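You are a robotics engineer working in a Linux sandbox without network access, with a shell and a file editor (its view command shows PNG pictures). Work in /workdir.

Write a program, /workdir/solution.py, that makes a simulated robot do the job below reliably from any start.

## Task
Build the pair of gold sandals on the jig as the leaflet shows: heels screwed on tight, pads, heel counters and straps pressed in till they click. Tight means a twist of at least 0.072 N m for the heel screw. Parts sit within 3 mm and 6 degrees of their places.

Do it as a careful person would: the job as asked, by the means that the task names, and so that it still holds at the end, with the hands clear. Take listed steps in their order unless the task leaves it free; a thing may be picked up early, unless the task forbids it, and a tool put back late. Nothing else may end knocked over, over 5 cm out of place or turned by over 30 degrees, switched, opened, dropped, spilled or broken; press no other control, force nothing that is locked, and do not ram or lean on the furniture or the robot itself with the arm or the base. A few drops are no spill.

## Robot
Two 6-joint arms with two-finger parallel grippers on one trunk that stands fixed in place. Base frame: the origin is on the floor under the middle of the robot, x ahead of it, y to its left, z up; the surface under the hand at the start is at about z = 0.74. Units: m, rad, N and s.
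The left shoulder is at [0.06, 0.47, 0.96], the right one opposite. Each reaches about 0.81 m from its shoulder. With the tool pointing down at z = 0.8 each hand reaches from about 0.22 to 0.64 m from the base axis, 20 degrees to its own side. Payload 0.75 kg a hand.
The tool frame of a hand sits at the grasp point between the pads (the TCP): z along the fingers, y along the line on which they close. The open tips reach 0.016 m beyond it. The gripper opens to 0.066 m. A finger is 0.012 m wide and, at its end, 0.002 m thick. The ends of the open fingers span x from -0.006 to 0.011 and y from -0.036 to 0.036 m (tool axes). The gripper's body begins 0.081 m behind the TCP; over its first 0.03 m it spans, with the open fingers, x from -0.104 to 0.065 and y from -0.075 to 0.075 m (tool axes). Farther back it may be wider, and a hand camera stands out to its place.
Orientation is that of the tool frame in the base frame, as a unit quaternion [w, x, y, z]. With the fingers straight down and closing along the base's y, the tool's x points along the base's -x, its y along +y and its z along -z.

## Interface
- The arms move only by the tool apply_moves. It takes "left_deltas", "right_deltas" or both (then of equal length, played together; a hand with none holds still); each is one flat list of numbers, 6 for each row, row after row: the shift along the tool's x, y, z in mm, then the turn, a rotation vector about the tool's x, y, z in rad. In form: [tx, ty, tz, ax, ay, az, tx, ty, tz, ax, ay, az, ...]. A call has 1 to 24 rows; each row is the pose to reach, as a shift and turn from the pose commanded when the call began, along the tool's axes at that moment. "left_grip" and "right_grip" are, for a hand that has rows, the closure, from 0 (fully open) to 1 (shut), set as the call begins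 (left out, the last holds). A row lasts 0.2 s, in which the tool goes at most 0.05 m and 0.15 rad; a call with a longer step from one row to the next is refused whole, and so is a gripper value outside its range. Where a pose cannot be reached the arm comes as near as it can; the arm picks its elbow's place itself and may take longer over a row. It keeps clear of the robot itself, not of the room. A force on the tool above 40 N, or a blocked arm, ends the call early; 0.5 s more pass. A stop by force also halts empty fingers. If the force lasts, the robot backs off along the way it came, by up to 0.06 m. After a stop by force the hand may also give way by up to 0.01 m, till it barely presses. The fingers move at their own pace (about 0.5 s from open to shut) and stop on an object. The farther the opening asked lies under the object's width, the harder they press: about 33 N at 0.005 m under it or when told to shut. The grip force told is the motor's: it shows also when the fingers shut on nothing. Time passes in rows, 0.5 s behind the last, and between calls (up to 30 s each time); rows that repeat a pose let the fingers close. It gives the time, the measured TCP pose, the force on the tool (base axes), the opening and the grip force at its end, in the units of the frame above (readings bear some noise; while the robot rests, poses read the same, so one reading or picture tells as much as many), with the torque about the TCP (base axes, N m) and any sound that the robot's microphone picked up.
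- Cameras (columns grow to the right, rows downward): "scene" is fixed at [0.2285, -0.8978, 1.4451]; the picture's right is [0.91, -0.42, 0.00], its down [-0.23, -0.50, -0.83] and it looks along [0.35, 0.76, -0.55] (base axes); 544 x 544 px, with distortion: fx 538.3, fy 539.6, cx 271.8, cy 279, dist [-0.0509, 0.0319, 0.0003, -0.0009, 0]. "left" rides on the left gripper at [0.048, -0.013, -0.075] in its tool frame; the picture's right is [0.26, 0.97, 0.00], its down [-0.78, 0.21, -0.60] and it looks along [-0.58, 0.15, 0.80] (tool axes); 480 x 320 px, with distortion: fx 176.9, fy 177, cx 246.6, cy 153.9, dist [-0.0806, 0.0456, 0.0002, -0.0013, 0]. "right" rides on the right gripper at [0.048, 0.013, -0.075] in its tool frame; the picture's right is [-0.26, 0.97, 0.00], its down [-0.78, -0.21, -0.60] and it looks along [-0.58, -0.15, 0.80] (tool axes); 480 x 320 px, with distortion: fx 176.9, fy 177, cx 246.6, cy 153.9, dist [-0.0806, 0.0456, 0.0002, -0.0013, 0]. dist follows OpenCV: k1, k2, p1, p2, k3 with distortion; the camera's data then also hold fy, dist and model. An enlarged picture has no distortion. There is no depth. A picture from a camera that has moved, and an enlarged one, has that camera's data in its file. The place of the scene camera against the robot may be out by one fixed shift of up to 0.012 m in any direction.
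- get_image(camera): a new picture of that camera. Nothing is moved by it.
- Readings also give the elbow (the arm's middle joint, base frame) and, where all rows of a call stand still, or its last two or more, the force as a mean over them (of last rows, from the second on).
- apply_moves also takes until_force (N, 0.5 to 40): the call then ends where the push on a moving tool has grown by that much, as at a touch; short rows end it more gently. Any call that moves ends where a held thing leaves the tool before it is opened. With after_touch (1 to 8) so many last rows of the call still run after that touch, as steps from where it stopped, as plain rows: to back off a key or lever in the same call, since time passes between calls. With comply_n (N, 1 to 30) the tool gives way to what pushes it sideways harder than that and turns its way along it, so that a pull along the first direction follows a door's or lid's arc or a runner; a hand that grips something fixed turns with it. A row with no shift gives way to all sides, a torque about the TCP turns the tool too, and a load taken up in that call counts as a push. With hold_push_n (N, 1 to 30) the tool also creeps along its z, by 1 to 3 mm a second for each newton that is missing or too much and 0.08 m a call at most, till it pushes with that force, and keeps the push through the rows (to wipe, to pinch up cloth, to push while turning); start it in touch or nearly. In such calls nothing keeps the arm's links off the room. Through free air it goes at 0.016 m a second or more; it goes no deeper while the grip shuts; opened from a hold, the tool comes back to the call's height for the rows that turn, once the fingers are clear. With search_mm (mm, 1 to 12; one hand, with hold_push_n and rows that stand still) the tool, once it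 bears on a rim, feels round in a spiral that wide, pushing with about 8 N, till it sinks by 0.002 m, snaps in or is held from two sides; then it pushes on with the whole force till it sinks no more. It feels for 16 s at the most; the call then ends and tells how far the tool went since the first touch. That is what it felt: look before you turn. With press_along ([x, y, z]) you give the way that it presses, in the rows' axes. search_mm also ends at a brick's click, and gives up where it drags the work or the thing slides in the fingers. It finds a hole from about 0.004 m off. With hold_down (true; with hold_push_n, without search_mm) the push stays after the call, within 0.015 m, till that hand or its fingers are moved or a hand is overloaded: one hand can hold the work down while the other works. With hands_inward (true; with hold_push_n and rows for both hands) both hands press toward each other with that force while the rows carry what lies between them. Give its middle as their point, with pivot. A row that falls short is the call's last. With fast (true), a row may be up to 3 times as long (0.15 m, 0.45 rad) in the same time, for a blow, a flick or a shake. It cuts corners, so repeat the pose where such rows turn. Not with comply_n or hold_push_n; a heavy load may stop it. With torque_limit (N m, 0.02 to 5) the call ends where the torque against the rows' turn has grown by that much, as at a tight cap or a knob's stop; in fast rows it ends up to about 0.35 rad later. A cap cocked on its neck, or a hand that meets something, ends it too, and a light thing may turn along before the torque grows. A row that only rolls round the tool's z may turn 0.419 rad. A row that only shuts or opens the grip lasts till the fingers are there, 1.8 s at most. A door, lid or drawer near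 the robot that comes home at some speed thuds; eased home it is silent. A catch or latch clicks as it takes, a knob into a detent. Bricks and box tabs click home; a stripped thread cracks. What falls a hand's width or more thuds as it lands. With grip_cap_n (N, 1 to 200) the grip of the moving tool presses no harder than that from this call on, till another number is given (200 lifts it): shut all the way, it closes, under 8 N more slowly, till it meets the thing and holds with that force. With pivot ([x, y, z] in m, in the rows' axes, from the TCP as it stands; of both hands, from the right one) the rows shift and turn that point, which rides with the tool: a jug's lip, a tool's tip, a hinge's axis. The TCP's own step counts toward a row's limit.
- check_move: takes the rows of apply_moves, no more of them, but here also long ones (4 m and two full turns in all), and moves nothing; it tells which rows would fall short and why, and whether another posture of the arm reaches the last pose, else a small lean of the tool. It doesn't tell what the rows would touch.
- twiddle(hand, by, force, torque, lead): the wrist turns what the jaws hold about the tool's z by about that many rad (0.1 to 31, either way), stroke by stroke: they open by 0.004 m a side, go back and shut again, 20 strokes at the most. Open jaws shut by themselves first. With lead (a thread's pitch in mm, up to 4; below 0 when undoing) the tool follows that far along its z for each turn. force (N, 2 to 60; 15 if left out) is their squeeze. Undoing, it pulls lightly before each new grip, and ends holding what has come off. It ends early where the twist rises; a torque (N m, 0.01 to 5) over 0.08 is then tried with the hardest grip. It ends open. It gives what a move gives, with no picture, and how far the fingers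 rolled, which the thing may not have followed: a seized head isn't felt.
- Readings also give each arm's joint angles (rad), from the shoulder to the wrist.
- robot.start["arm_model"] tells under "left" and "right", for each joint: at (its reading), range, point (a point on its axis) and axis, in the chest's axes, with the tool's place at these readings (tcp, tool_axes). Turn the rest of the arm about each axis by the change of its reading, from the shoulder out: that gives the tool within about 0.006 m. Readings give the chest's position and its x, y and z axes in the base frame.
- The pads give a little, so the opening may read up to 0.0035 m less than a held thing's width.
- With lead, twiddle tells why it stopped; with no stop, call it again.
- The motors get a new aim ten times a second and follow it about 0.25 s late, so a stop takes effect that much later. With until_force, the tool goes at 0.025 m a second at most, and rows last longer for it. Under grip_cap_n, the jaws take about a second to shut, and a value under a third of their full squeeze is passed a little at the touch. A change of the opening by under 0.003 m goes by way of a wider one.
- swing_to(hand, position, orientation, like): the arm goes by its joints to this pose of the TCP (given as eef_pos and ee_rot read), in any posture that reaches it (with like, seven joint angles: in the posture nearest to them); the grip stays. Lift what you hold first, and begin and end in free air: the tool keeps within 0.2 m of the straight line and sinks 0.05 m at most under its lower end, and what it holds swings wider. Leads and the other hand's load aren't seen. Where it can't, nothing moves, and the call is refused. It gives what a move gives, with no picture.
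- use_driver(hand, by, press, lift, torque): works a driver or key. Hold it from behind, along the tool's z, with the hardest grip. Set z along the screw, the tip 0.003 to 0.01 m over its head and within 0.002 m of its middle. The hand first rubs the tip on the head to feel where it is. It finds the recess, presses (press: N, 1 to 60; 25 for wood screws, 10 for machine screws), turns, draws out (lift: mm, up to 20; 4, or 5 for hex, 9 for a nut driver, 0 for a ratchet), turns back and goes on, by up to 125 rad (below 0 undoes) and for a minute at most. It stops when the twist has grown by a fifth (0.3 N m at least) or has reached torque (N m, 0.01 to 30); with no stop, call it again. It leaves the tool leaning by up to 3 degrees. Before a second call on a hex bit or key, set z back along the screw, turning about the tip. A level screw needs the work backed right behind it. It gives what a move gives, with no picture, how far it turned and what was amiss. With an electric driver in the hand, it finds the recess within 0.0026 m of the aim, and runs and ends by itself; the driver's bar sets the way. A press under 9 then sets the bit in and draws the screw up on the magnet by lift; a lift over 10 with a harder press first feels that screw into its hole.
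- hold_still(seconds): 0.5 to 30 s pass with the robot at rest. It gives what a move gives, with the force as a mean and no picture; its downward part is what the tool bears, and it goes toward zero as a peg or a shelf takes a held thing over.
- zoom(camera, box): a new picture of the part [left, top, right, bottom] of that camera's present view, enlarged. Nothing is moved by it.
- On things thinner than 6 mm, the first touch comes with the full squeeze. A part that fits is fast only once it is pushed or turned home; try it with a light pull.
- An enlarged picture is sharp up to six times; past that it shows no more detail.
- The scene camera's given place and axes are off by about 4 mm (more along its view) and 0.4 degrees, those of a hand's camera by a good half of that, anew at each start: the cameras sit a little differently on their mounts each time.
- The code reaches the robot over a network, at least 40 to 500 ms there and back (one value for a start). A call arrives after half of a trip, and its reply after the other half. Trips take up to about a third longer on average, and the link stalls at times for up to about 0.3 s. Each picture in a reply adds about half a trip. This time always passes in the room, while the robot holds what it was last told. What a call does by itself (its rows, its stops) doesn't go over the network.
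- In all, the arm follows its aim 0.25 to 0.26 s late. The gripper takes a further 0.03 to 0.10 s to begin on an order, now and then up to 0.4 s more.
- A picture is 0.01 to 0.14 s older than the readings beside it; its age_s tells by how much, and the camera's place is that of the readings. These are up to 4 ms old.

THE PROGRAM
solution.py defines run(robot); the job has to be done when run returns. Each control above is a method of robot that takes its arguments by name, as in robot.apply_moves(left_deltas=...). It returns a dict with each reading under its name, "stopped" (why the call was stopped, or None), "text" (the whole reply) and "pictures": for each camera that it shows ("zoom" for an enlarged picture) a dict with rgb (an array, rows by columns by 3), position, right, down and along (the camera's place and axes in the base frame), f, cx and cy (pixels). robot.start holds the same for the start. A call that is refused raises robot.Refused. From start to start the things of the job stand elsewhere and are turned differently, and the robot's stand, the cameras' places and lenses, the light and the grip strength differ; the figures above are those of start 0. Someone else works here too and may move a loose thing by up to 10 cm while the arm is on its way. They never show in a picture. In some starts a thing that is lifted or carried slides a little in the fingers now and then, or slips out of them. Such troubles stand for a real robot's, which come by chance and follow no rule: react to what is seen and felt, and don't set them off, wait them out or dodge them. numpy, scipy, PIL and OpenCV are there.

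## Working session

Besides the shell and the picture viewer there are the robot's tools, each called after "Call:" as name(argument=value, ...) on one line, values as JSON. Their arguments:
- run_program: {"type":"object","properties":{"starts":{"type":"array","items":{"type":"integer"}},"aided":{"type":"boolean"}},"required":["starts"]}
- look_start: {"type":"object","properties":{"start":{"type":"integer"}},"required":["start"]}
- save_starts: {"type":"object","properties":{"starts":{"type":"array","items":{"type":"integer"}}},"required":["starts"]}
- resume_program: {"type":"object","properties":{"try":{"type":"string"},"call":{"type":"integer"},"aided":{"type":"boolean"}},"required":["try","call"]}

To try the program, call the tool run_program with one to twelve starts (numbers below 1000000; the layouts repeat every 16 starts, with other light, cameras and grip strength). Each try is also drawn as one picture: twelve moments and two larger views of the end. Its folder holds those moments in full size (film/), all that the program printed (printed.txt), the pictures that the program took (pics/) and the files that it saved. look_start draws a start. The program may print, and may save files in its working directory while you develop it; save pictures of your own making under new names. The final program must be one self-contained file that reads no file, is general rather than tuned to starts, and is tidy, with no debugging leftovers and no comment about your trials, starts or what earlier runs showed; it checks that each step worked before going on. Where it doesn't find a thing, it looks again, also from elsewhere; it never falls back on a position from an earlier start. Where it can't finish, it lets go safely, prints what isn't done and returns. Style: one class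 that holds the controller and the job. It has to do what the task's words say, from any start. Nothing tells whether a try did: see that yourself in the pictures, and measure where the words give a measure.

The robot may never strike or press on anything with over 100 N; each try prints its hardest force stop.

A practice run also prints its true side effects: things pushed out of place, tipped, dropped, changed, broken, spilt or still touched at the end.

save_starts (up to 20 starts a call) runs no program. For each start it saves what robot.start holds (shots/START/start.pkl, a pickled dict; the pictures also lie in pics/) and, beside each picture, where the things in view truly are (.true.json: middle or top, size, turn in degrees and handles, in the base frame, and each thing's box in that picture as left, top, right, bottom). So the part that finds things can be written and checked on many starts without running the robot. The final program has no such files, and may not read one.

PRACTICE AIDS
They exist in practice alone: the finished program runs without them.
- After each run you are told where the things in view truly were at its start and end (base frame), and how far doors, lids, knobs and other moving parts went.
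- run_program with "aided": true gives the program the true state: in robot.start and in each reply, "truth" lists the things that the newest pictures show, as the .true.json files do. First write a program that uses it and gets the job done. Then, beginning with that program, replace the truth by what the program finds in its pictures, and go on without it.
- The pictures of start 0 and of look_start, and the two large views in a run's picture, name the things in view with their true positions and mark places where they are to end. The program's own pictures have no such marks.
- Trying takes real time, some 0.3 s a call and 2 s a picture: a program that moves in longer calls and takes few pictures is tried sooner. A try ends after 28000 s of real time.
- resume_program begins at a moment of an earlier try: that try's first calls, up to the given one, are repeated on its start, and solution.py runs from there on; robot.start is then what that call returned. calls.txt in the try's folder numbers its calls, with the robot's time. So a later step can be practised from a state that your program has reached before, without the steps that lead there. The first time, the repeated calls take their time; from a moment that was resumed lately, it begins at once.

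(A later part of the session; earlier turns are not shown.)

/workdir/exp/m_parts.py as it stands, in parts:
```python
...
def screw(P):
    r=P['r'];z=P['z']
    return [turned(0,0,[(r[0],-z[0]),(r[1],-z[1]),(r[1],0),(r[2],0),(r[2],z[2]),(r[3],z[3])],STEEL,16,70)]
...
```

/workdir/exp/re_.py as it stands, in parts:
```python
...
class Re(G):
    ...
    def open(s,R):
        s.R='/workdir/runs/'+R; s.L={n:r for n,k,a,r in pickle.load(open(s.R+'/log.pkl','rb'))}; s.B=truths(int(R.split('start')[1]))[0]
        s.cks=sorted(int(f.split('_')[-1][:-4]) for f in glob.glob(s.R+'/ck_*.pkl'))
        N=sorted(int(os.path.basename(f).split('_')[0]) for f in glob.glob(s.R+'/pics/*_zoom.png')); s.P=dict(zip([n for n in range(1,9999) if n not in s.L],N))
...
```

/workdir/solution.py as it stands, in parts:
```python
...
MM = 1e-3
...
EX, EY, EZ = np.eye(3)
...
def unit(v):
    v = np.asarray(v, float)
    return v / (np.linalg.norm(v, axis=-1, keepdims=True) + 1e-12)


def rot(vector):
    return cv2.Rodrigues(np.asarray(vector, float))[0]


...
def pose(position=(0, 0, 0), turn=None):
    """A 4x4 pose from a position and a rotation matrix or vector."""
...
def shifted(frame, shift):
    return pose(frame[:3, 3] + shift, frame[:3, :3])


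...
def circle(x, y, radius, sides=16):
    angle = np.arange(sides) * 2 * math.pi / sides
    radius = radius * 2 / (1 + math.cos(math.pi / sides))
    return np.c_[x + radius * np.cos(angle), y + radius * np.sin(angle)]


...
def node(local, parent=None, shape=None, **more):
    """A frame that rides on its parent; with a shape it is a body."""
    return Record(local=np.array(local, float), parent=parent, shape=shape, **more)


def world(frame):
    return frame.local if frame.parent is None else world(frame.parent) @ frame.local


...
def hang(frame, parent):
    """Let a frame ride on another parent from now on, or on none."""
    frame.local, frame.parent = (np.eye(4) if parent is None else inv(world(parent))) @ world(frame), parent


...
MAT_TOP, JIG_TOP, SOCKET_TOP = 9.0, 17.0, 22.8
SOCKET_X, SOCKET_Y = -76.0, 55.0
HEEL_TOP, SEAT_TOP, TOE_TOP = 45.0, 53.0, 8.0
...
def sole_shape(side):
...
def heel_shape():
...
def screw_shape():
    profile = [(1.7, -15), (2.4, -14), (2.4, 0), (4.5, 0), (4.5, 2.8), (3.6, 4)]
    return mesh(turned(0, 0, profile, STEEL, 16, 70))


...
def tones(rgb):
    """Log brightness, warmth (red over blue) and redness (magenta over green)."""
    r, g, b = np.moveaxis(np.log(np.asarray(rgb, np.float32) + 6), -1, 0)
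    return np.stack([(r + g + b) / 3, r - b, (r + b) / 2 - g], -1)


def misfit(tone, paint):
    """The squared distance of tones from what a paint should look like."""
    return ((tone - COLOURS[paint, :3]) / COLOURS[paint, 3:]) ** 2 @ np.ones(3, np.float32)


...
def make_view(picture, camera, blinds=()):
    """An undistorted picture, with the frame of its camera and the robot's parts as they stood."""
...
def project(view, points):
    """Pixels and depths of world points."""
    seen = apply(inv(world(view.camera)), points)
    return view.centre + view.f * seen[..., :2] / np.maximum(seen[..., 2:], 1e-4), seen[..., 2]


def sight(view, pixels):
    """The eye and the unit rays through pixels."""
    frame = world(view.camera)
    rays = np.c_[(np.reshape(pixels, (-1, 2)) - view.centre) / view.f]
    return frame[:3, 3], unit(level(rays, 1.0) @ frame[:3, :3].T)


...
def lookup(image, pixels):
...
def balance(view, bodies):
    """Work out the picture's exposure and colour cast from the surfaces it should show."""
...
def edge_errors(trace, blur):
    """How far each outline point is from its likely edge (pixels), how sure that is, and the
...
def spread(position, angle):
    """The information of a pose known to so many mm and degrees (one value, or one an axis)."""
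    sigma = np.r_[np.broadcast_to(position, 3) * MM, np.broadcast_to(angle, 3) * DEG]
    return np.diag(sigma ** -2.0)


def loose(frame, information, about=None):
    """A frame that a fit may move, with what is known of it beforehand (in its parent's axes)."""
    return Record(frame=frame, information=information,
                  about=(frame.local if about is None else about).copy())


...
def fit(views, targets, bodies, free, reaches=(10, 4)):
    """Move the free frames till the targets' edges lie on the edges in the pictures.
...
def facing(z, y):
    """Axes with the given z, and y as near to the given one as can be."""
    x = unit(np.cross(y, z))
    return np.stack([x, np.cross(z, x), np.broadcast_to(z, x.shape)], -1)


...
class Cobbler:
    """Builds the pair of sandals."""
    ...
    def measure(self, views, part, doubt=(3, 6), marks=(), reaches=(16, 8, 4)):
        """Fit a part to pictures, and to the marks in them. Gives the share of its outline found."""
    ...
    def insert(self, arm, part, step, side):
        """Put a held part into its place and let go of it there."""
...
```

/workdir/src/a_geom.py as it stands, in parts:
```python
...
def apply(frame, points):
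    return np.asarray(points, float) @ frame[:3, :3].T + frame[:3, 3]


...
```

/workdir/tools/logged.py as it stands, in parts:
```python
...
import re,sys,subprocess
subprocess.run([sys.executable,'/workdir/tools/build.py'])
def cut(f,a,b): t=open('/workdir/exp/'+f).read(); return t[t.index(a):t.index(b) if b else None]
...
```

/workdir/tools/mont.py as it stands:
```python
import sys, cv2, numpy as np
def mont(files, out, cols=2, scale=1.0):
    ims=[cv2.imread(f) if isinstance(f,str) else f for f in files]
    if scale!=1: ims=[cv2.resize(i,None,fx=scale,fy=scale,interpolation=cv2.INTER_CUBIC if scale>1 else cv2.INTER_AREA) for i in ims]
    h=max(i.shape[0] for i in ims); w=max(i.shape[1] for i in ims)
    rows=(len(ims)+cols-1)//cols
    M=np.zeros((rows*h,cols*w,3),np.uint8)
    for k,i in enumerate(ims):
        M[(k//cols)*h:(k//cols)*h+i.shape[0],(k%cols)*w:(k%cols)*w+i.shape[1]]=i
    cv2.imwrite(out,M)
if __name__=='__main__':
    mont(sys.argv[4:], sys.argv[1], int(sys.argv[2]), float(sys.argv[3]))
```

View /workdir/tmp/a.png

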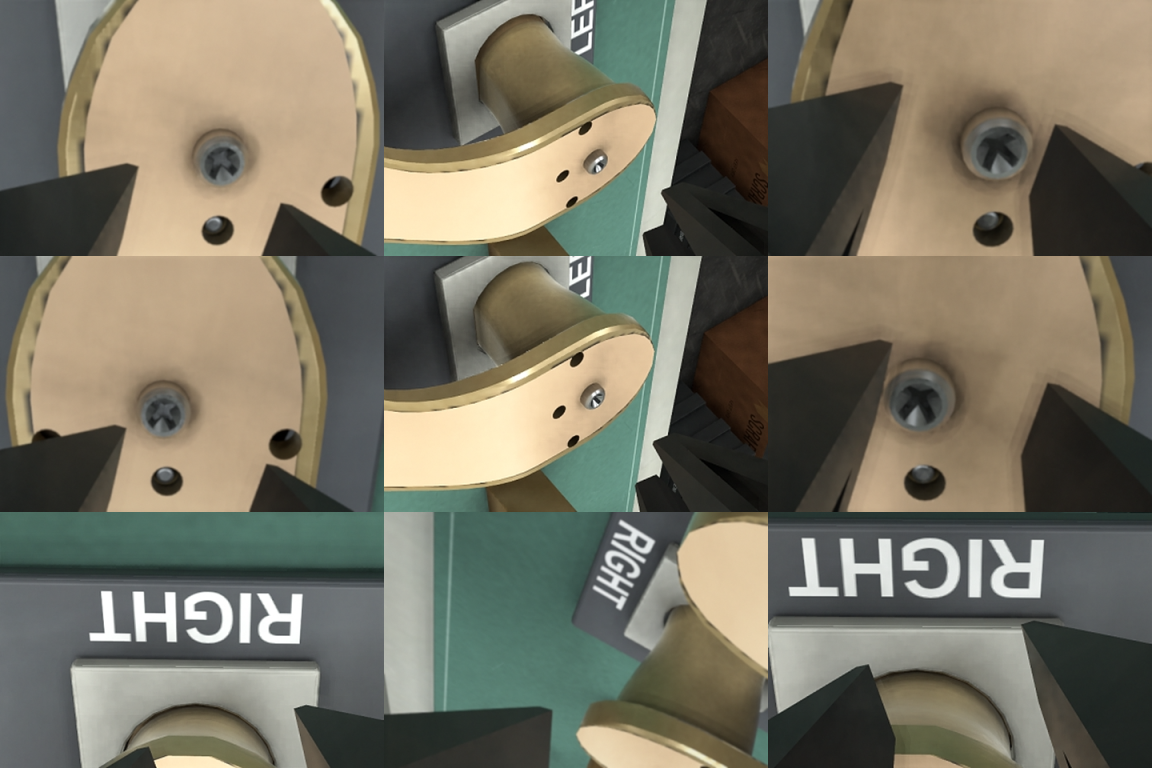

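```bash
cd /workdir; for d in runs/06[0-5]_*; do echo "$d $(stat -c %y $d/solution.py | cut -c12-19) $(stat -c %y $d/pics/000_left.png | cut -c12-19) $(stat -c %y $d/film.png | cut -c12-19) $(tail -1 $d/calls.txt) pics $(ls $d/pics | grep -c png)"; done; nproc; grep -l "screw is not seen" runs/0[56]*/printed.txt
```

```text
runs/060_start65 06:55:58 00:00:00 00:00:00 1637 2201.0 s apply_moves pics 377
runs/060_start67 06:56:35 00:00:00 00:00:00 1712 2887.2 s apply_moves pics 387
runs/060_start68 06:55:57 00:00:00 00:00:00 511 889.0 s apply_moves pics 239
runs/060_start69 06:56:32 00:00:00 00:00:00 1592 2190.2 s zoom pics 372
runs/060_start70 06:56:35 00:00:00 00:00:00 1476 2356.0 s apply_moves pics 316
runs/060_start71 06:55:23 00:00:00 00:00:00 1761 2416.6 s apply_moves pics 369
runs/060_start72 06:55:25 00:00:00 00:00:00 1705 2644.1 s apply_moves pics 455
runs/060_start73 06:55:59 00:00:00 00:00:00 1825 3193.8 s apply_moves pics 397
runs/060_start76 06:55:23 00:00:00 00:00:00 1645 2386.0 s apply_moves pics 346
runs/060_start78 06:56:35 00:00:00 00:00:00 1636 2249.0 s apply_moves pics 350
runs/060_start79 06:55:57 00:00:00 00:00:00 1690 2522.8 s apply_moves pics 364
runs/060_start83 06:55:23 00:00:00 00:00:00 1648 2288.1 s apply_moves pics 384
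runs/061_start69 08:00:26  00:00:00 1377 1813.4 s zoom pics 21
runs/062_start69 08:45:08  00:00:00 1881 2211.7 s apply_moves pics 98
runs/063_start84 09:30:38 00:00:00 00:00:00 1700 2306.9 s apply_moves pics 348
runs/063_start85 09:29:58 00:00:00 00:00:00 1594 2525.8 s apply_moves pics 344
runs/063_start86 09:29:19 00:00:00 00:00:00 1709 2112.8 s apply_moves pics 350
runs/063_start89 09:30:41 00:00:00 00:00:00 1594 2521.7 s apply_moves pics 441
runs/063_start90 09:30:41 00:00:00 00:00:00 1625 2464.9 s apply_moves pics 341
runs/063_start91 09:30:01 00:00:00 00:00:00 1526 2193.5 s apply_moves pics 331
runs/063_start93 09:30:00 00:00:00 00:00:00 1722 2484.8 s apply_moves pics 595
runs/063_start94 09:29:20 00:00:00 00:00:00 1668 2261.2 s apply_moves pics 351
runs/063_start95 09:29:19 00:00:00 00:00:00 1404 2007.7 s apply_moves pics 300
runs/063_start96 09:29:19 00:00:00 00:00:00 1773 2345.2 s apply_moves pics 381
runs/063_start98 09:30:00 00:00:00 00:00:00 1859 2357.7 s apply_moves pics 390
runs/063_start99 09:30:36 00:00:00 00:00:00 1539 2612.7 s apply_moves pics 351
runs/064_start84 10:55:42 00:00:00 00:00:00 427 541.8 s apply_moves pics 81
runs/064_start85 10:54:33 00:00:00 00:00:00 518 808.6 s apply_moves pics 86
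runs/064_start86 10:55:12 00:00:00 00:00:00 478 560.5 s apply_moves pics 82
runs/064_start89 10:55:12 00:00:00 00:00:00 628 883.8 s apply_moves pics 177
runs/064_start90 10:54:34 00:00:00 00:00:00 437 667.1 s apply_moves pics 77
runs/064_start91 10:55:11 00:00:00 00:00:00 593 792.2 s apply_moves pics 100
runs/064_start93 10:55:41 00:00:00 00:00:00 454 598.8 s apply_moves pics 76
runs/064_start94 10:54:34 00:00:00 00:00:00 424 573.4 s apply_moves pics 77
runs/064_start95 10:54:35 00:00:00 00:00:00 522 691.9 s apply_moves pics 72
runs/064_start96 10:55:40 00:00:00 00:00:00 488 577.5 s apply_moves pics 80
runs/064_start98 10:55:11 00:00:00 00:00:00 476 594.0 s apply_moves pics 76
runs/064_start99 10:55:42 00:00:00 00:00:00 449 727.0 s apply_moves pics 73
runs/065_start100 11:27:33 00:00:00 00:00:00 1651 2269.3 s apply_moves pics 362
runs/065_start101 11:27:26 00:00:00 00:00:00 1643 2443.7 s apply_moves pics 366
runs/065_start102 11:26:36 00:00:00 00:00:00 1651 2197.1 s apply_moves pics 372
runs/065_start103 11:26:20 00:00:00 00:00:00 1518 2357.5 s apply_moves pics 334
runs/065_start104 11:26:28 00:00:00 00:00:00 1560 2346.5 s apply_moves pics 365
runs/065_start105 11:25:26 00:00:00 00:00:00 1615 2447.9 s apply_moves pics 384
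runs/065_start106 11:27:34 00:00:00 00:00:00 1475 2471.4 s apply_moves pics 332
runs/065_start107 11:25:27 00:00:00 00:00:00 1570 2422.9 s apply_moves pics 340
runs/065_start108 11:25:25 00:00:00 00:00:00 1665 2482.1 s apply_moves pics 401
runs/065_start109 11:27:29 00:00:00 00:00:00 3375 5809.7 s apply_moves pics 1245
runs/065_start110 11:26:33 00:00:00 00:00:00 1465 2107.2 s apply_moves pics 334
runs/065_start111 11:25:26 00:00:00 00:00:00 1641 3044.9 s apply_moves pics 385
2
runs/058_start28/printed.txt
runs/058_start31/printed.txt
runs/058_start32/printed.txt
runs/058_start34/printed.txt
runs/058_start35/printed.txt
runs/058_start39/printed.txt
runs/058_start40/printed.txt
runs/058_start43/printed.txt
runs/065_start109/printed.txtstat: cannot statx 'runs/061_start69/pics/000_left.png': No such file or directory
stat: cannot statx 'runs/062_start69/pics/000_left.png': No such file or directory
```

```bash
cd /workdir; sed -n 200,352p solution.py; sed -n 1505,1635p solution.py; sed -n 1846,1925p solution.py; sed -n 2035,2110p solution.py
```

```text
    s, t = (k * 0.7548777 % 1)[:, None], (k * 0.5698403 % 1)[:, None]
    a, b, c, d = shape.quads[face].transpose(1, 0, 2)
    return (a + (b - a) * s) * (1 - t) + (d + (c - d) * s) * t, face


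def node(local, parent=None, shape=None, **more):
    """A frame that rides on its parent; with a shape it is a body."""
    return Record(local=np.array(local, float), parent=parent, shape=shape, **more)


def world(frame):
    return frame.local if frame.parent is None else world(frame.parent) @ frame.local


def lineage(frame):
    return [] if frame is None else [frame] + lineage(frame.parent)


def hang(frame, parent):
    """Let a frame ride on another parent from now on, or on none."""
    frame.local, frame.parent = (np.eye(4) if parent is None else inv(world(parent))) @ world(frame), parent


def among(thing, things):
    return any(thing is other for other in things)


def cast(eye, rays, bodies):
    """For unit rays from one eye: distance to the first body, its paint there and its number."""
    depth = np.full(len(rays), np.inf)
    paint = np.full(len(rays), ANY)
    which = np.full(len(rays), -1)
    for number, body in enumerate(bodies):
        shape, frame = body.shape, world(body)
        origin, local = apply(inv(frame), eye), rays @ frame[:3, :3]
        centres = shape.centres - origin
        clear = np.sum(centres ** 2, 1) - shape.radii ** 2
        near = centres @ local.T > np.where(clear > 0, np.sqrt(np.abs(clear)), -np.inf)[:, None]
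        if not near.any():
            continue
        height = shape.planes - shape.normals @ origin
        corners = shape.quads - origin
        walls = np.cross(corners, np.roll(corners, -1, 1))
        for c in np.flatnonzero(near.any(1)):
            faces, some = shape.chunks[c], np.flatnonzero(near[c])
            faces = faces[height[faces] < 0]
            inside = walls[faces].reshape(-1, 3) @ local[some].T <= 1e-12
            f, r = np.nonzero(inside.reshape(len(faces), 4, len(some)).all(1))
            f, r = faces[f], some[r]
            reach = height[f] / np.minimum(np.sum(shape.normals[f] * local[r], 1), -1e-9)
            order = np.argsort(-reach)
            order = order[reach[order] < depth[r[order]]]
            depth[r[order]], paint[r[order]] = reach[order], shape.paint[f[order]]
            which[r[order]] = number
    return depth, paint, which


# ---------------------------------------------------------------- the kit's shapes (mm)
# The world frame lies on the table under the middle of the board: x towards the toes, z up.

MAT_TOP, JIG_TOP, SOCKET_TOP = 9.0, 17.0, 22.8
SOCKET_X, SOCKET_Y = -76.0, 55.0
HEEL_TOP, SEAT_TOP, TOE_TOP = 45.0, 53.0, 8.0
SOLE_HOLES = {"screw": (0, 0), "dowel": (14, 0), "counter": (7, 20.5), "wide": (124, 30.5),
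              "bow": (168, 24.5)}


def table_shape():
    """The bench, with the wall behind it and the space that belongs to the next work place."""
    return mesh(box((-200, -570, -30), (500, 1500, 0), TABLE), box((480, -570, 0), (500, 1500, 800), ANY),
                box((290, 555, 0), (480, 1500, 130), ANY))


def board_shape():
    pieces = [slab(rounded(0, 0, 339.4, 839.2, 0, 1), 0, MAT_TOP, BROWN, MAT)]
    holders = [(-30, 375, 18, 67, -30, 24.5)]
    for side in (1, -1):
        holders += [(120, side * 285, 18, 67, 120, 24.5), (40, side * 285, 18, 79, 40, 30.5),
                    (-49, side * 285, 46, 59, -35, 20.5)]
        pieces.append(slab(rounded(-76, side * 180, 28.5, 27.5, 2, 3), MAT_TOP, 54, BROWN, WOOD))
        pieces.append(slab(circle(-125, side * 285, 9.8), MAT_TOP, 17, BROWN, WOOD))
    for x, y, length, width, hole_x, hole_y in holders:
        pieces.append(slab(rounded(x, y, length, width, 3.4), MAT_TOP, 16.85, BROWN, WOOD))
        pieces += [hole(hole_x, y + side * hole_y, 16.9, 2.85) for side in (1, -1)]
    return mesh(*pieces)


def jig_shape():
    rings = [level(rounded(15, 0, 270 - 2 * inset, 216 - 2 * inset, 2.5 - inset, 3), z)
             for inset, z in ((0, MAT_TOP), (0, 15), (0.6, 16.4), (2, JIG_TOP))]
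    pieces = [loft(rings, JIG, crease=80)]
    spokes = circle(0, 0, 1, 32)
    square = spokes / np.abs(spokes).max(1)[:, None] * 26.8
    pocket = np.minimum(spokes * 18.65, (16.1, np.inf))
    for side in (1, -1):
        middle = (SOCKET_X, side * SOCKET_Y)
        rings = [level(square + middle, JIG_TOP), level(square + middle, SOCKET_TOP),
                 level(pocket + middle, SOCKET_TOP), level(pocket + middle, JIG_TOP)]
        pieces.append(loft(rings, [ANY, WHITE, ANY], (None, None)))
        pieces += [turned(70, side * y, [(3.3, JIG_TOP), (3.3, 21.6), (2.6, 23.4), (1.3, 24.5)],
                          WHITE, 12, 80) for y in (14.2, 95.8)]
    return mesh(*pieces)


def sole_profile():
    """The sole's inner edge, outer edge and underside along its length, from the screw hole."""
    length = np.array([0, 1, 4, 10, 20, 35, 50, 65, 80, 95, 110, 125, 140, 155, 170, 185, 200, 215,
                       228, 236, 239.3, 240])
    inner = [-1.2, -6.3, -14.1, -20, -24.8, -26.8, -26.35, -25.2, -20.3, -18.25, -23.2, -31.1, -35.75,
             -37, -35.7, -34.15, -30.8, -26.1, -23.3, -17.8, -14, -12]
    outer = [1.2, 6.3, 14.1, 20, 24.8, 26.8, 26.35, 26.6, 28.3, 30.3, 31.9, 33.9, 35.7, 37, 35.7,
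             34.15, 30.8, 22.4, 10, -0.9, -7.4, -9.1]
    edges = CubicSpline(np.arccos(1 - length / 120), np.c_[inner, outer])
    under = PchipInterpolator(np.array([0, 50, 60, 75, 90, 105, 120, 135, 150, 240]) - 29,
                              [45, 45, 44.4, 38, 27.2, 15.3, 5.4, 0.3, 0, 0])
    return lambda x: edges(np.arccos(1 - (x + 29) / 120)), under


def sole_shape(side):
    edges, under = sole_profile()
    x = np.r_[0.15, 1.2, 3.3, 6.5, 11, 17, 24, 32, np.arange(42, 213, 8.5), 220, 227, 232, 236, 238.5,
              239.8] - 29
    rim = np.r_[np.c_[x, edges(x)[:, 0]], np.c_[x, edges(x)[:, 1]][::-1]]
    inward = unit(unit(np.roll(rim, -1, 0) - rim) + unit(rim - np.roll(rim, 1, 0))) @ [[0, 1], [-1, 0]]
    welt = np.interp(rim[:, 0] + 29, [0, 10, 30, 200, 230, 240], [0.2, 2.8, 3.7, 5.4, 0.5, 0.1])
    rings = []
    for inset, z in ((0.8, 0), (0, 6.6), (welt[:, None], 8)):
        ring = rim + inward * inset
        rings.append(level(ring * (1, side), under(ring[:, 0]) + z))
    holes = {(x, sign * y) for x, y in SOLE_HOLES.values() for sign in (1, -1)}
    return mesh(loft(rings, GOLD, (GOLD, CREAM), 85),
                *(hole(x, y, float(under(x)) + 8, 2.56) for x, y in sorted(holes)))


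def heel_shape():
    angle = np.linspace(0.558, 2 * math.pi - 0.558, 30)
    spokes = np.c_[np.cos(angle), np.sin(angle)]
    profile = ((18, 0), (18, 4.1), (17.75, 11), (18.4, 18), (20.35, 25), (21.85, 32), (22.95, 39),
               (24, HEEL_TOP))
    body = loft([level(spokes * r, z) for r, z in profile], [WOOD] + [GOLD] * 6, (TAN, TAN), 50)
    dowel = turned(14, 0, [(2.45, HEEL_TOP), (2.45, 48.4), (1.45, 50)], STEEL, 12, 70)
    return mesh(body, dowel, hole(0, 0, HEEL_TOP, 2.6))


def screw_shape():
    profile = [(1.7, -15), (2.4, -14), (2.4, 0), (4.5, 0), (4.5, 2.8), (3.6, 4)]
    return mesh(turned(0, 0, profile, STEEL, 16, 70))


def pad_shape():
    return mesh(turned(0, 0, [(14.5, 0), (14.5, 5.4)], WHITE, 32))



PARKED = np.array([-0.3, -0.3, 1.6, 0, 1.75, 0])
TABLE_HEIGHT = 0.74
CRUISING = 0.08
BENCH = ((-0.205, -0.56), (0.42, 0.64))
MAT_HALF = (0.17, 0.42)
STANDS = {hand: pose(np.array([SOCKET_X, 180 * SIDE[hand], MAT_TOP]) * MM) for hand in HANDS}
STEPS = ("heel", "sole", "screw", "pad", "counter", "wide", "bow")
CLICKING = STEPS[3:]
SPECKS = {"screw": 0.004, "pad": 0.014}
# So many mishaps are borne in one step.
PATIENCE = 16
# How far a part that has not clicked may be out: level and in height (mm), in lean and in turn (degrees).
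FITS = {"heel": (1.5, 1.2, 2, 2.5), "sole": (2.6, 1.5, 1.5, 2), "screw": (4, 7.5, 25, 180),
        **dict.fromkeys(CLICKING, (2.5, 5, 12, 5))}
# The point between the fingertips that goes onto a screw, and its height between strokes.
SPINDLE, OVER_HEAD = np.array([0.5, 0, 16.2]) * MM, 8 * MM
# The wrist's roll at which a stroke starts, the longest and the shortest stroke (rad).
STROKE_START, LONG_STROKE, SHORT_STROKE = {"left": -2.95, "right": -1.7}, 4.6, 0.85
# A hand that leans by more than this on a screw would tip the shoe.
TIPPING_LEAN = 4.5 * DEG
# How far a screw sinks for each radian, and by how many it has to be turned till it is down.
THREAD, RUN_DOWN = 0.8 * MM / (2 * math.pi), 37.5
# Where the left camera looks on its round (x, y), and from where (azimuth, height).
TOUR = ((0, 0.28, 3.14, 1.2), (-0.1, 0.13, 2.2, 1.0), (0, 0, 2.0, 0.6), (-0.12, 0.1, 0.8, 1.1),
        (0.12, 0.3, 1.7, 1.0), (-0.08, 0.38, 0, 1.2), (0, 0.46, -1.5, 1.0), (0.2, 0.42, -2.5, 0.9),
        (0.17, 0.38, 2.6, 1.2))


def make_arm(hand):
    return Record(hand=hand, base=pose(shoulder_of(hand)), bias=np.zeros(15), sightings=[],
                  joints=None, aim=None, aim_known=False, slack=np.zeros((2, 6)),
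                  gap=WIDEST, opening=WIDEST, held=None, task=None)


def make_kind(name, shape, fold, seat, lead, entry, proud=0.0, side=1, top=None):
    """A kind of part, with its grasps and the turns that leave it looking the same.

    In mm: its seat on the shoe, the point of it that goes in first, how far above the seat that
    point enters, how far above the seat the part is let go, and the height at which it is pressed.
    """
    grasps, lead = grasps_for(skinned(shape), pinches(name.split()[-1], side)), np.array(lead) * MM
    return Record(name=name, shape=shape, grasps=grasps, presses=pokes(top) if top else grasps[central(grasps, lead)],
                  turns=np.array([pose(turn=EZ * angle) for angle in around(fold)]),
                  seat=pose(np.array(seat) * MM), lead=lead, entry=entry * MM, proud=proud * MM)


def make_kinds():
    kinds = [make_kind("heel", heel_shape(), 1, (0, 0, 0), (0, 0, 0), 5.8),
             make_kind("screw", screw_shape(), 48, (0, 0, SEAT_TOP + RUN_DOWN * THREAD / MM), (0, 0, -15), 10.2, 3.2),
             make_kind("pad", pad_shape(), 24, (0, 0, SEAT_TOP + 0.6), (0, 0, 0), 3.5, top=5.4),
             make_kind("counter", counter_shape(), 1, (0, 0, SEAT_TOP), (7, 0, -6), 6.4),
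             make_kind("wide", strap_shape("wide"), 2, (124, 0, 8.3), (0, 0, -6), 6.4, top=41.6),
             make_kind("bow", strap_shape("bow"), 2, (168, 0, TOE_TOP), (0, 0, -6), 6.4, top=34.5)]
    kinds += [make_kind(hand + " sole", sole_shape(SIDE[hand]), 1, (0, 0, 0), (14, 0, HEEL_TOP), 5, 0, SIDE[hand])
              for hand in HANDS]
    return {kind.name: kind for kind in kinds}


def rolled(arm):
    """How far the last joint is commanded to be turned, clockwise as seen from the hand."""
    return -SIDE[arm.hand] * arm.aim[5]


def idle(arm):
    return arm.held is None and arm.task is None


def dropped(arm):
    """Whether the fingers have shut on the place of what they held."""
    return arm.held is not None and arm.gap < 0.8 * MM


def middle_of(part):
    return apply(world(part), part.shape.middle)


def resting(part):
    """A part's pose, raised where it was measured to be sunk into the bench."""
    return shifted(world(part), np.clip(sunk(part) + MM, 0, 3.5 * MM) * EZ)


class Cobbler:
    """Builds the pair of sandals."""

    def __init__(self, robot):
        self.robot = robot
        self.troubles = (RuntimeError, ValueError, IndexError, cv2.error, robot.Refused)
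        self.arms = {hand: make_arm(hand) for hand in HANDS}
        self.kinds = make_kinds()
        self.table = node(np.eye(4), shape=table_shape())
        self.board = node(np.eye(4), shape=board_shape())
        self.jig = node(np.eye(4), shape=jig_shape())
        self.driver = node(pose((0.102, -0.378, 0.015), -86.5 * DEG * EY), shape=driver_shape())
        self.leaflet = node(pose((0.18, 0, 0), EY * LEAFLET_LEAN), shape=leaflet_shape(300))
        self.fixed = [self.table, self.board, self.jig, self.driver, self.leaflet]
        self.limbs = Record(fingers=[finger_shape(side) for side in (1, -1)], palm=palm_shape(),
                            lens=lens_shape(), link=link_shape())
        self.parts = []
        for hand in HANDS:
            self.add_part(hand + " sole", STANDS[hand])
            self.add_part("pad", pose(np.array([-125, 285 * SIDE[hand], 17.7]) * MM))
        self.shoes = {side: {} for side in HANDS}
        self.clock, self.clicks, self.searches, self.shaken = 0.0, 0, 0, False
        self.note(robot.start)
        for arm in self.arms.values():
            arm.aim = arm.joints + lag(arm.hand, arm.joints)[0]

    def add_part(self, name, frame):
        """Take note of a part that has been found, for the first time or again."""
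        kind = self.kinds[name]
        part = next((part for part in self.parts if part.lost and part.kind is kind), None)
        if part is None:
            part = node(frame, shape=kind.shape, kind=kind, fast=False, missed=[], turned=0.0, floor=0.0)
            self.parts.append(part)
        part.local, part.parent, part.lost, part.in_doubt = frame, None, False, False
        return part

    def bodies(self, *but):
        """All things whose places are known, but for some and what rides on them."""
        but += tuple(part for part in self.parts if part.lost)
        return [body for body in self.fixed + self.parts if not any(among(frame, but) for frame in lineage(body))]

    def known(self, *but):
        return self.bodies(*self.fixed, *but)

    def other(self, arm):
        return self.arms[OTHER[arm.hand]]

    # ------------------------------------------------------------ moving

    # ------------------------------------------------------------ looking

    def blinds(self, arm, joints):
        """The arm's parts, as things that block a view."""
        tool = tool_at(arm, joints)
        shoulder, _, elbow, wrist = apply(shifted(arm.base, arm.bias[12:]),
                                          chain(arm.hand, joints + arm.bias[:6])[2][:4])
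        return ([node(tool @ pose(EY * side * arm.gap / 2), shape=shape)
                 for side, shape in zip((1, -1), self.limbs.fingers)]
                + [node(tool, shape=self.limbs.palm), node(tool @ mount_of(arm), shape=self.limbs.lens)]
                + [node(pose(a, facing(unit(b - a), EY + 0.1 * EX)), shape=self.limbs.link)
                   for a, b in ((shoulder, elbow), (elbow, wrist))])

    def snap(self, arm, point=None, radius=0.0):
        """A picture from a hand's camera: all of it, or enlarged round a point."""
        camera = tool_at(arm, arm.joints) @ mount_of(arm)
        lens = self.robot.start["pictures"][arm.hand]
        size = np.array(lens["rgb"].shape[1::-1])
        middle = half = size / 2
        if point is not None:
            seen = apply(inv(camera), point)
            scale = lens["f"] / max(seen[2], 0.02)
            half = half * np.clip(radius * scale / half[1], 1 / 6, 1)
            middle = np.clip(seen[:2] * scale * 0.985 + (lens["cx"], lens["cy"]), half, size - half)
        box = [int(v) for v in np.round(np.r_[middle - half, middle + half])]
        picture = self.robot.zoom(camera=arm.hand, box=box)["pictures"]["zoom"]
        view = make_view(picture, node(camera), self.blinds(self.other(arm), self.other(arm).joints))
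        view.blinds += [node(inv(camera) @ own.local, view.camera, own.shape) for own in self.blinds(arm, arm.joints)]
        view.joints = arm.joints
        balance(view, self.bodies())
        return view

    def lock_on(self, view, pivot, sigma):
        """Move a view's camera till the colours of the board lie where the picture shows them."""
        grid = np.stack(np.meshgrid(np.arange(-0.195, 0.2, 0.012), np.arange(-0.47, 0.47, 0.012)), -1)
        rays = unit(level(grid.reshape(-1, 2), 0) - 5 * EZ)
        depth, paint, _ = cast(5 * EZ, rays, self.bodies())
        plain = np.isin(paint, (TABLE, MAT, JIG, WHITE, WOOD, CREAM))
        step = search_pose(view, 5 * EZ + rays[plain] * depth[plain, None], paint[plain], pivot, sigma)
        view.camera.local = inv(nudged(pose(pivot), step) @ pose(-pivot)) @ view.camera.local
        balance(view, self.bodies())

    def find_board(self):
        """Place the board against the robot, roughly, with the scene camera."""
        height, width = self.robot.start["pictures"]["scene"]["rgb"].shape[:2]
        picture = self.robot.zoom(camera="scene", box=[0, 0, width, height])["pictures"]["zoom"]
        camera = pose(picture["position"], facing(unit(picture["along"]), picture["down"]))
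        view = make_view(picture, node(shifted(camera, -TABLE_HEIGHT * EZ)))
        grid = np.stack(np.meshgrid(np.arange(0.1, 0.9, 0.01), np.arange(-0.7, 0.7, 0.01)), -1)
        grid = level(grid.reshape(-1, 2), 0)
        green = lookup(paint_maps(view, [MAT], 1)[0], project(view, grid)[0]) > 0.6
        if green.sum() < 300:
            raise RuntimeError("the kit's board is not in sight")
        view.camera.local = shifted(view.camera.local, -np.percentile(grid[green], (3, 97), 0).mean(0))
        self.lock_on(view, np.zeros(3), (0.03, 0.04, 1e-4, 1e-4, 1e-4, 0.1))
        fit([view], self.landmarks(), self.bodies(), [loose(view.camera, spread((25, 25, 5), (0.3, 0.3, 1.5)))])
        for arm in self.arms.values():
            base = view.camera.local @ inv(camera)
            middle, turn = inv(base)[:3, 3], rot(EZ * rotvec(base)[2])
            arm.base = pose(turn @ (shoulder_of(arm.hand) - (*middle[:2], TABLE_HEIGHT)), turn)

    def landmarks(self):
        return [self.board, self.jig] + [p for p in self.known() if p.kind.name.endswith("sole") and not p.parent]

    def survey(self, arm):
        """A whole picture, from which the arm also learns how far out its readings are."""
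        view = self.snap(arm)
        known = len(arm.sightings)
        if known < 2:
            self.lock_on(view, tool_at(arm, arm.joints)[:3, 3], [0.012] * 3 + [0.05] * 3)
        doubt, reaches = (spread(10, 3), (10, 5, 4)) if known < 4 else (spread(2, 0.6), (5, 4))
        result = fit([view], self.landmarks(), self.bodies(), [loose(view.camera, doubt)], reaches)
        if result.found.sum() > 200:
            doubt = 4 * result.covariance[0] + np.linalg.inv(spread(0.3, 0.08))
            arm.sightings.append((arm.joints, view.camera.local, np.linalg.inv(doubt)))
            calibrate(arm)
        return view

    def look_from(self, arm, point, azimuth, height, distance):
        """Bring the camera as near as can be to this way of looking at a point."""
    def missing(self):
        """The kinds of which a part has yet to be found."""
        return [kind for name, kind in self.kinds.items()
                if sum(part.kind is kind for part in self.known()) < (1 if "sole" in name else 2)]

    def guesses(self, point, kinds):
        """Poses near a point that a part of these kinds may well have: its last, or that of an open seat."""
        step, sides = self.undone()[0]
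        found = [(part.kind, world(part)) for part in self.parts if part.lost and among(part.kind, kinds)]
        found += [(kind, self.seat(step, side)) for side in sides for kind in kinds if kind.name == step]
        return [(kind, frame) for kind, frame in found
                if np.linalg.norm(apply(frame, kind.shape.middle) - point) < 0.03]

    def examine(self, point, kinds):
        """Look closely at a place, and take note of a part of these kinds if one lies there."""
        views = self.inspect(point, 0.011 + 1.2 * max(kind.shape.radius for kind in kinds), 3)
        found = recognise(views, self.bodies(), kinds, point, self.guesses(point, kinds)) if len(views) > 1 else None
        if found is not None and found.share > RECOGNISED and not any(
                np.linalg.norm(middle_of(part) - middle_of(found)) < 6 * MM
                for part in self.known() if part.kind is found.kind):
            return self.add_part(found.kind.name, found.local)
        return None

    def comb(self, views, low, high):
        """Examine the places at which pictures of a stretch of the bench hint at missing parts."""
        votes, empty, count = poll(views, self.bodies(), low, high), [], len(self.known())
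        for _ in range(16):
            kinds = [kind for kind in self.missing() if kind.name not in SPECKS]
            points = [point for point in lumps(votes, self.bodies())
                      if all(np.linalg.norm(point - other) > 0.015 for other in empty)]
            if not kinds or not points:
                break
            point = min(points, key=lambda point: room(level([point], 0), self.known(), 0.03) < 0.022)
            if self.examine(point, kinds) is None:
                empty.append(point)
        for kind in (kind for kind in self.missing() if kind.name in SPECKS):
            if len(self.known()) > count:
                votes = poll(views, self.bodies(), low, high)
            for point in specks(votes, SPECKS[kind.name])[:14]:
                if among(kind, self.missing()):
                    self.examine(point, [kind])

    def search_bench(self):
        """Look over the whole bench for the leaflet and for all parts that are missing, each time from elsewhere."""
        wholes, quarters = [], []
        for arm in filter(idle, self.arms.values()):
            side = SIDE[arm.hand]
            views = self.scan(arm, [(x, side * y, side * (azimuth + 1.1 * self.searches), height)
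                                    for x, y, azimuth, height in TOUR])
            wholes, quarters = wholes + views[0], quarters + views[1]
            self.park(arm)
        frame = None if self.searches else find_leaflet(wholes, self.bodies(self.leaflet))
        if frame is not None:
            self.leaflet.local, self.leaflet.shape = frame, leaflet_shape(220)
        self.searches += 1
        self.comb(quarters, *BENCH)

    def find_again(self, part):
        """Look for a part where it was last, and then round about."""
        point, part.lost, part.in_doubt = middle_of(part), True, False
        if self.examine(point, [part.kind]) is None:
            stops = [(*point[:2], azimuth, 1.0) for azimuth in around(4)]
            self.comb(self.scan(self.free_arms(point)[0], stops)[1], *np.clip(point[:2] + [[-0.16], [0.16]], *BENCH))

    def look_over(self, side):
        """See that a shoe still stands in its place; if not, its sole counts as loose, with all that is on it."""
        sole = self.shoes[side]["sole"]
        for count in (2, 3):
            views = self.inspect(middle_of(sole), 0.14, count, sole)
            sole.in_doubt = self.measure(views, sole, (3, 3), [self.jig], (24, 14, 8, 4)) < SEEN
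            if not sole.in_doubt and self.accept(sole, "sole", side, 1.5):
                return
        self.shoes[side].pop("sole").fast = False

    # ------------------------------------------------------------ planning
```

```bash
cd /workdir; cat > tmp/re109.py <<'E'
import sys, json, numpy as np, cv2
sys.path.insert(0,'/workdir'); sys.path.insert(0,'/workdir/tools')
import importlib.util
spec=importlib.util.spec_from_file_location('S','/workdir/tmp/final_065.py'); S=importlib.util.module_from_spec(spec); spec.loader.exec_module(S)
globals().update({k:v for k,v in vars(S).items() if not k.startswith('__')})
from mont import mont
table,board,jig=[node(np.eye(4),shape=s()) for s in (table_shape,board_shape,jig_shape)]
seat=pose(np.array([SOCKET_X,SOCKET_Y,JIG_TOP])*MM)
sole=node(seat,shape=sole_shape(1)); heel=node(np.eye(4),sole,heel_shape()); screw=node(pose(SEAT_TOP*MM*EZ),sole,screw_shape())
bodies=[table,board,jig,sole,heel,screw]
def load(n,px):
    p='/workdir/runs/065_start109/pics/%d_zoom'%n
    d=json.load(open(p+'.json')); d['rgb']=cv2.imread(p+'.png')[...,::-1].copy()
    cam=pose(np.array(d['position'])-(0.440,-0.009,0.74),facing(unit(d['along']),d['down']))
    best=None
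    for k in range(7):
        v=make_view(d,node(cam@pose(turn=EZ*(k-3)*0.04)))
        eye,ray=sight(v,np.array(px,float)); want=unit(world(screw)[:3,3]+3*MM*EZ-eye)
        v.camera.local[:3,:3]=rot(np.cross(ray[0],want))@v.camera.local[:3,:3]
        w0=v.white.copy()
        balance(v,bodies)
        piv=node(pose(world(screw)[:3,3])); hang(v.camera,piv)
        r=fit([v],[sole,jig,screw],bodies,[loose(piv,spread(6,5))],(24,16,8,4))
        hang(v.camera,None)
        if best is None or r.found.sum()>best[0]: best=(r.found.sum(),v,r,w0)
    _,v,r,w0=best
    print(n,'white0',w0.round(2),'white',v.white.round(2),'shares',r.share.round(2),'shown',r.shown.round())
    return v
out=[]
for pair in (((1081,(276,200)),(1082,(265,202))),((1218,(205,193)),(1219,(262,175)))):
    vs=[load(*p) for p in pair]
    r=fit(vs,[screw,jig,sole],bodies,[loose(screw,spread((1.5,1.5,3),1))]+[loose(v.camera,spread(1,.15)) for v in vs],(16,8,4))
    print('share',r.found[0]/(r.shown[0]+8),r.shown[0],screw.local[:3,3]/MM)
    for v in vs:
        t=next(t for t in r.traces if t.view is v and t.body is screw); e=edge_errors(t,.8)
        c=project(v,world(screw)[:3,3]+2*MM*EZ)[0]; h=int(t.scale.mean()*9*MM); s=400/(2*h); o=np.round(c-h).astype(int)
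        im=cv2.resize(v.rgb[o[1]:o[1]+2*h,o[0]:o[0]+2*h,::-1],(400,400),interpolation=cv2.INTER_CUBIC)
        for p,su,tr in zip(project(v,e.points)[0],e.sure,t.trust):
            cv2.circle(im,tuple(((p-o+.5)*s).astype(int)),3 if tr>.5 else 1,(0,255,0) if su>.5 else (0,0,255),-1)
        out.append(im)
        tone=tones(lookup(v.smooth,t.pixels+np.array([-3,3])[:,None,None]*t.normals))-v.white
        for pnt,name in ((STEEL,'steel'),(CREAM,'cream')):
            m=t.paint==pnt
            print('  ',name,np.median(tone[m],0).round(2),'misfit',np.median(misfit(tone[m],pnt)).round(1))
        print('   found',np.sum(np.minimum(e.sure/.7,1)*t.trust).round(1),'of',t.trust.sum().round(1))
mont(out,'/workdir/tmp/a.png',4)
E
time python tmp/re109.py; sed -n 14,32p solution.py
```

```text
1081 white0 [ 5.19  0.02 -0.03] white [ 4.95  0.08 -0.04] shares [0.75 0.08 0.77] shown [408.  18.  58.]
1082 white0 [ 5.29  0.05 -0.04] white [ 5.1   0.11 -0.05] shares [0.89 0.46 0.96] shown [364. 208.  24.]
share 0.7961300679273913 70.0 [-1.27747091e-02 -2.93363148e-01  5.26177387e+01]
   steel [-0.24  0.21  0.01] misfit 4.5
   cream [-0.09  0.25  0.01] misfit 2.8
   found 49.1 of 57.0
   steel [-0.44 -0.09  0.02] misfit 1.8
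   cream [0.09 0.23 0.02] misfit 0.7
   found 13.0 of 13.0
1218 white0 [ 4.86  0.02 -0.03] white [ 4.88  0.09 -0.04] shares [0.78 0.98 0.8 ] shown [407.  27.  57.]
1219 white0 [ 5.3   0.05 -0.04] white [ 5.1   0.11 -0.05] shares [0.92 0.89 1.  ] shown [379. 163.  15.]
share 0.8049190719330952 72.0 [ 0.09047213 -0.48286786 52.80814386]
   steel [-0.19  0.22  0.01] misfit 4.8
   cream [-0.06  0.26  0.01] misfit 2.4
   found 49.4 of 57.0
   steel [-0.37 -0.08  0.01] misfit 0.4
   cream [0.12 0.23 0.01] misfit 0.4
   found 15.0 of 15.0
from types import SimpleNamespace as Record

import cv2
import numpy as np
from scipy import ndimage
from scipy.interpolate import CubicSpline, PchipInterpolator
from scipy.spatial import ConvexHull, cKDTree
from scipy.spatial.transform import Rotation

MM = 1e-3
DEG = math.pi / 180
EX, EY, EZ = np.eye(3)
HANDS = ("left", "right")
OTHER = {"left": "right", "right": "left"}
SIDE = {"left": 1.0, "right": -1.0}
RANDOM = np.random.default_rng(0)


# ---------------------------------------------------------------- poses
real	0m3.004s
user	0m4.709s
sys	0m0.216s
```

View /workdir/tmp/a.png

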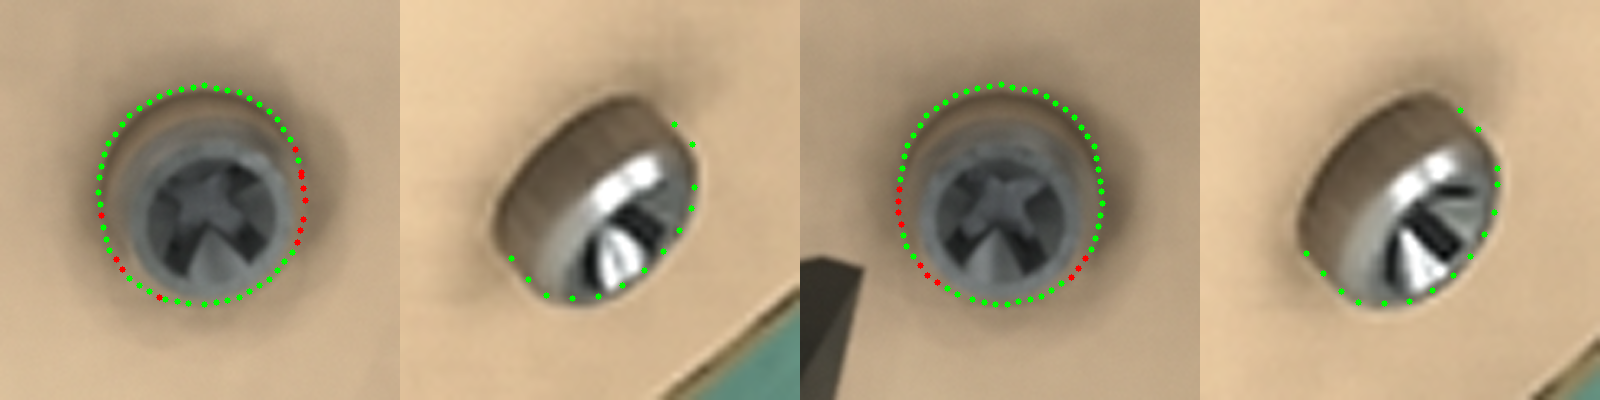

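```bash
cd /workdir; sed -n '1,/^out=\[\]/p' tmp/re109.py > tmp/re109b.py; cat >> tmp/re109b.py <<'E'
me=Record(parts=[sole,heel,screw],bodies=lambda:bodies)
rng=np.random.default_rng(1)
for pair in (((1081,(276,200)),(1082,(265,202))),((1218,(205,193)),(1219,(262,175)))):
    sole.local=seat.copy(); screw.local=pose(SEAT_TOP*MM*EZ)
    vs=[load(*p) for p in pair]; cams=[v.camera.local.copy() for v in vs]
    for sig in (0.3,0.8,1.5,2.5):
        res=[]
        for k in range(10):
            sole.local=seat.copy(); screw.local=pose(np.array([0,-.4,SEAT_TOP])*MM)
            for v,c in zip(vs,cams): v.camera.local=shifted(c,rng.normal(size=3)*sig*MM)
            s=Cobbler.measure(me,vs,screw,((1.5,1.5,3),1),[jig,sole])
            res.append('%.2f/%.1f'%(s,screw.local[2,3]/MM-53))
        print(sig,*res)
E
time python tmp/re109b.py; sed -n 830,858p solution.py
```

```text
1081 white0 [ 5.19  0.02 -0.03] white [ 4.95  0.08 -0.04] shares [0.75 0.08 0.77] shown [408.  18.  58.]
1082 white0 [ 5.29  0.05 -0.04] white [ 5.1   0.11 -0.05] shares [0.89 0.46 0.96] shown [364. 208.  24.]
0.3 0.80/-0.5 0.81/-0.5 0.75/-0.5 0.81/-0.5 0.77/-0.5 0.74/-0.5 0.81/-0.5 0.81/-0.5 0.79/-0.5 0.81/-0.5
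0.8 0.81/-0.5 0.76/-0.5 0.81/-0.4 0.81/-0.5 0.81/-0.6 0.81/-0.5 0.82/-0.5 0.82/-0.4 0.80/-0.5 0.80/-0.5
1.5 0.65/-0.8 0.71/0.2 0.80/-0.5 0.64/-0.8 0.80/-0.5 0.68/-0.7 0.70/0.0 0.81/-0.5 0.81/-0.5 0.71/0.4
2.5 0.63/2.2 0.65/0.0 0.34/0.0 0.47/0.0 0.68/0.2 0.66/-0.7 0.81/-0.5 0.81/-0.4 0.59/4.2 0.75/-0.5
1218 white0 [ 4.86  0.02 -0.03] white [ 4.88  0.09 -0.04] shares [0.78 0.98 0.72] shown [407.  27.  57.]
1219 white0 [ 5.3   0.05 -0.04] white [ 5.12  0.11 -0.04] shares [0.93 0.88 0.97] shown [379. 162.  25.]
0.3 0.81/-0.2 0.81/-0.3 0.81/-0.2 0.81/-0.2 0.81/-0.2 0.81/-0.3 0.81/-0.2 0.82/-0.3 0.81/-0.2 0.81/-0.3
0.8 0.81/-0.2 0.81/-0.2 0.81/-0.3 0.81/-0.3 0.80/-0.2 0.82/-0.2 0.82/-0.2 0.80/-0.2 0.82/-0.3 0.81/-0.2
1.5 0.81/-0.2 0.66/-0.5 0.73/-0.1 0.81/-0.3 0.80/-0.2 0.83/-0.2 0.81/-0.2 0.66/-1.1 0.71/-0.1 0.79/-0.1
2.5 0.81/-0.2 0.70/-0.8 0.44/0.0 0.52/0.0 0.67/-0.8 0.66/-0.3 0.38/0.0 0.71/-1.0 0.81/-0.2 0.81/-0.3

def mount_of(arm):
    return nudged(MOUNTS[arm.hand], arm.bias[6:12])


def calibrate(arm):
    """Fit the arm's biases to all the camera poses that pictures have given so far."""
    for _ in range(6 if len(arm.sightings) < 10 else 2):
        normal, right = np.diag(BIAS_SPREAD ** -2), -arm.bias / BIAS_SPREAD ** 2
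        base = shifted(arm.base, arm.bias[12:])
        for joints, seen, information in arm.sightings:
            tool, axes, points = chain(arm.hand, joints + arm.bias[:6])
            tool, axes = base @ tool, axes @ base[:3, :3].T
            camera = tool @ mount_of(arm)
            rows = np.zeros((6, 15))
            rows[:3, :6], rows[3:, :6] = np.cross(axes, camera[:3, 3] - apply(base, points)).T, axes.T
            rows[:3, 6:9] = rows[3:, 9:12] = tool[:3, :3]
            rows[:3, 12:] = np.eye(3)
            wrong = offset(seen, camera)
            pull = rows.T @ information / math.sqrt(1 + wrong @ information @ wrong / 12)
            normal, right = normal + pull @ rows, right + pull @ wrong
        arm.bias = arm.bias + np.linalg.solve(normal, right)


# ---------------------------------------------------------------- room to move

TIP = np.array([3.0, 0, 16.2]) * MM


real	0m9.631s
user	0m18.731s
sys	0m0.059s
```

```bash
cd /workdir; sed -n '1,/^out=\[\]/p' tmp/re109.py > tmp/re109c.py; cat >> tmp/re109c.py <<'E'
me=Record(parts=[sole,heel,screw],bodies=lambda:bodies)
radius=screw.shape.radius+0.012
for pair in (((1081,(276,200)),(1082,(265,202))),((1218,(205,193)),(1219,(262,175)))):
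    sole.local=seat.copy(); screw.local=pose(SEAT_TOP*MM*EZ)
    vs=[load(*p) for p in pair]
    aim=apply(world(screw),np.array([0,0,-0.015]))+0.25*radius*EZ
    cams=[]
    for v in vs:
        p,d=project(v,aim); b=v.centre+(np.array([239.5,159.5])-v.centre)/0.985
        print('  f',v.f,'c',v.centre,'true px',p.round(),'believed',b.round(),'mm',((p-b)*d/v.f/MM).round(1),'px/mm',(v.f/d*MM).round(1))
        cams.append(v.camera.local@pose(np.r_[(p-b)*d/v.f,0]))
    for reaches in ((16,8,4),(32,16,8,4),(40,24,16,8,4)):
        sole.local=seat.copy(); screw.local=pose(SEAT_TOP*MM*EZ)
        for v,c in zip(vs,cams): v.camera.local=c.copy()
        print(reaches,Cobbler.measure(me,vs,screw,((1.5,1.5,3),1),[jig,sole],reaches),screw.local[:3,3]/MM)
E
python tmp/re109c.py; p=runs/065_start109/pics; ls $p | grep png | sort -n | awk -F_ '$1>=760 && $1<=1082' | tr '\n' ' '; python tools/mont.py tmp/a.png 6 0.5 $(for n in 1005 1006 1007 1024 1025 1026 1051 1052 1053 1076 1077 1078 1164 1165 1166 1187 1188 1189 1213 1214 1215 1218 1219; do echo $p/${n}_zoom.png; done)
```

```text
1081 white0 [ 5.19  0.02 -0.03] white [ 4.95  0.08 -0.04] shares [0.75 0.08 0.77] shown [408.  18.  58.]
1082 white0 [ 5.29  0.05 -0.04] white [ 5.1   0.11 -0.05] shares [0.89 0.46 0.96] shown [364. 208.  24.]
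  f 964.4 c [230.8 455.2] true px [270. 164.] believed [240. 155.] mm [4.3 1.2] px/mm 7.2
  f 1026.0 c [278.  581.2] true px [242. 175.] believed [239. 153.] mm [0.8 6.5] px/mm 3.4
(16, 8, 4) 0.3921024518127527 [ 0.  0. 53.]
(32, 16, 8, 4) 0.809663851269006 [ 0.05715321 -0.36710456 52.6337673 ]
(40, 24, 16, 8, 4) 0.8029037787125504 [ 4.59092072e-02 -3.13676458e-01  5.26308131e+01]
1218 white0 [ 4.86  0.02 -0.03] white [ 4.88  0.09 -0.04] shares [0.78 0.98 0.72] shown [407.  27.  57.]
1219 white0 [ 5.3   0.05 -0.04] white [ 5.12  0.11 -0.04] shares [0.93 0.88 0.97] shown [379. 162.  25.]
  f 944.8 c [214.7 457.6] true px [208. 162.] believed [240. 155.] mm [-4.5  1. ] px/mm 7.1
  f 1028.4 c [278.  563.6] true px [237. 150.] believed [239. 153.] mm [-0.4 -0.8] px/mm 3.5
(16, 8, 4) 0.44928752721966225 [ 0.  0. 53.]
(32, 16, 8, 4) 0.7846032439544351 [ 0.20279872 -0.41722462 52.77564791]
(40, 24, 16, 8, 4) 0.8119396404311516 [ 0.17459526 -0.49313116 52.75852889]
761_zoom.png 762_zoom.png 765_zoom.png 768_zoom.png 771_zoom.png 773_zoom.png 775_zoom.png 786_zoom.png 789_zoom.png 792_zoom.png 793_zoom.png 814_zoom.png 815_zoom.png 822_zoom.png 823_zoom.png 824_zoom.png 849_zoom.png 850_zoom.png 851_zoom.png 871_zoom.png 872_zoom.png 873_zoom.png 886_zoom.png 887_zoom.png 888_zoom.png 912_zoom.png 913_zoom.png 914_zoom.png 933_zoom.png 934_zoom.png 935_zoom.png 960_zoom.png 961_zoom.png 962_zoom.png 987_zoom.png 988_zoom.png 989_zoom.png 1005_zoom.png 1006_zoom.png 1007_zoom.png 1024_zoom.png 1025_zoom.png 1026_zoom.png 1051_zoom.png 1052_zoom.png 1053_zoom.png 1076_zoom.png 1077_zoom.png 1078_zoom.png 1081_zoom.png 1082_zoom.png 
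```

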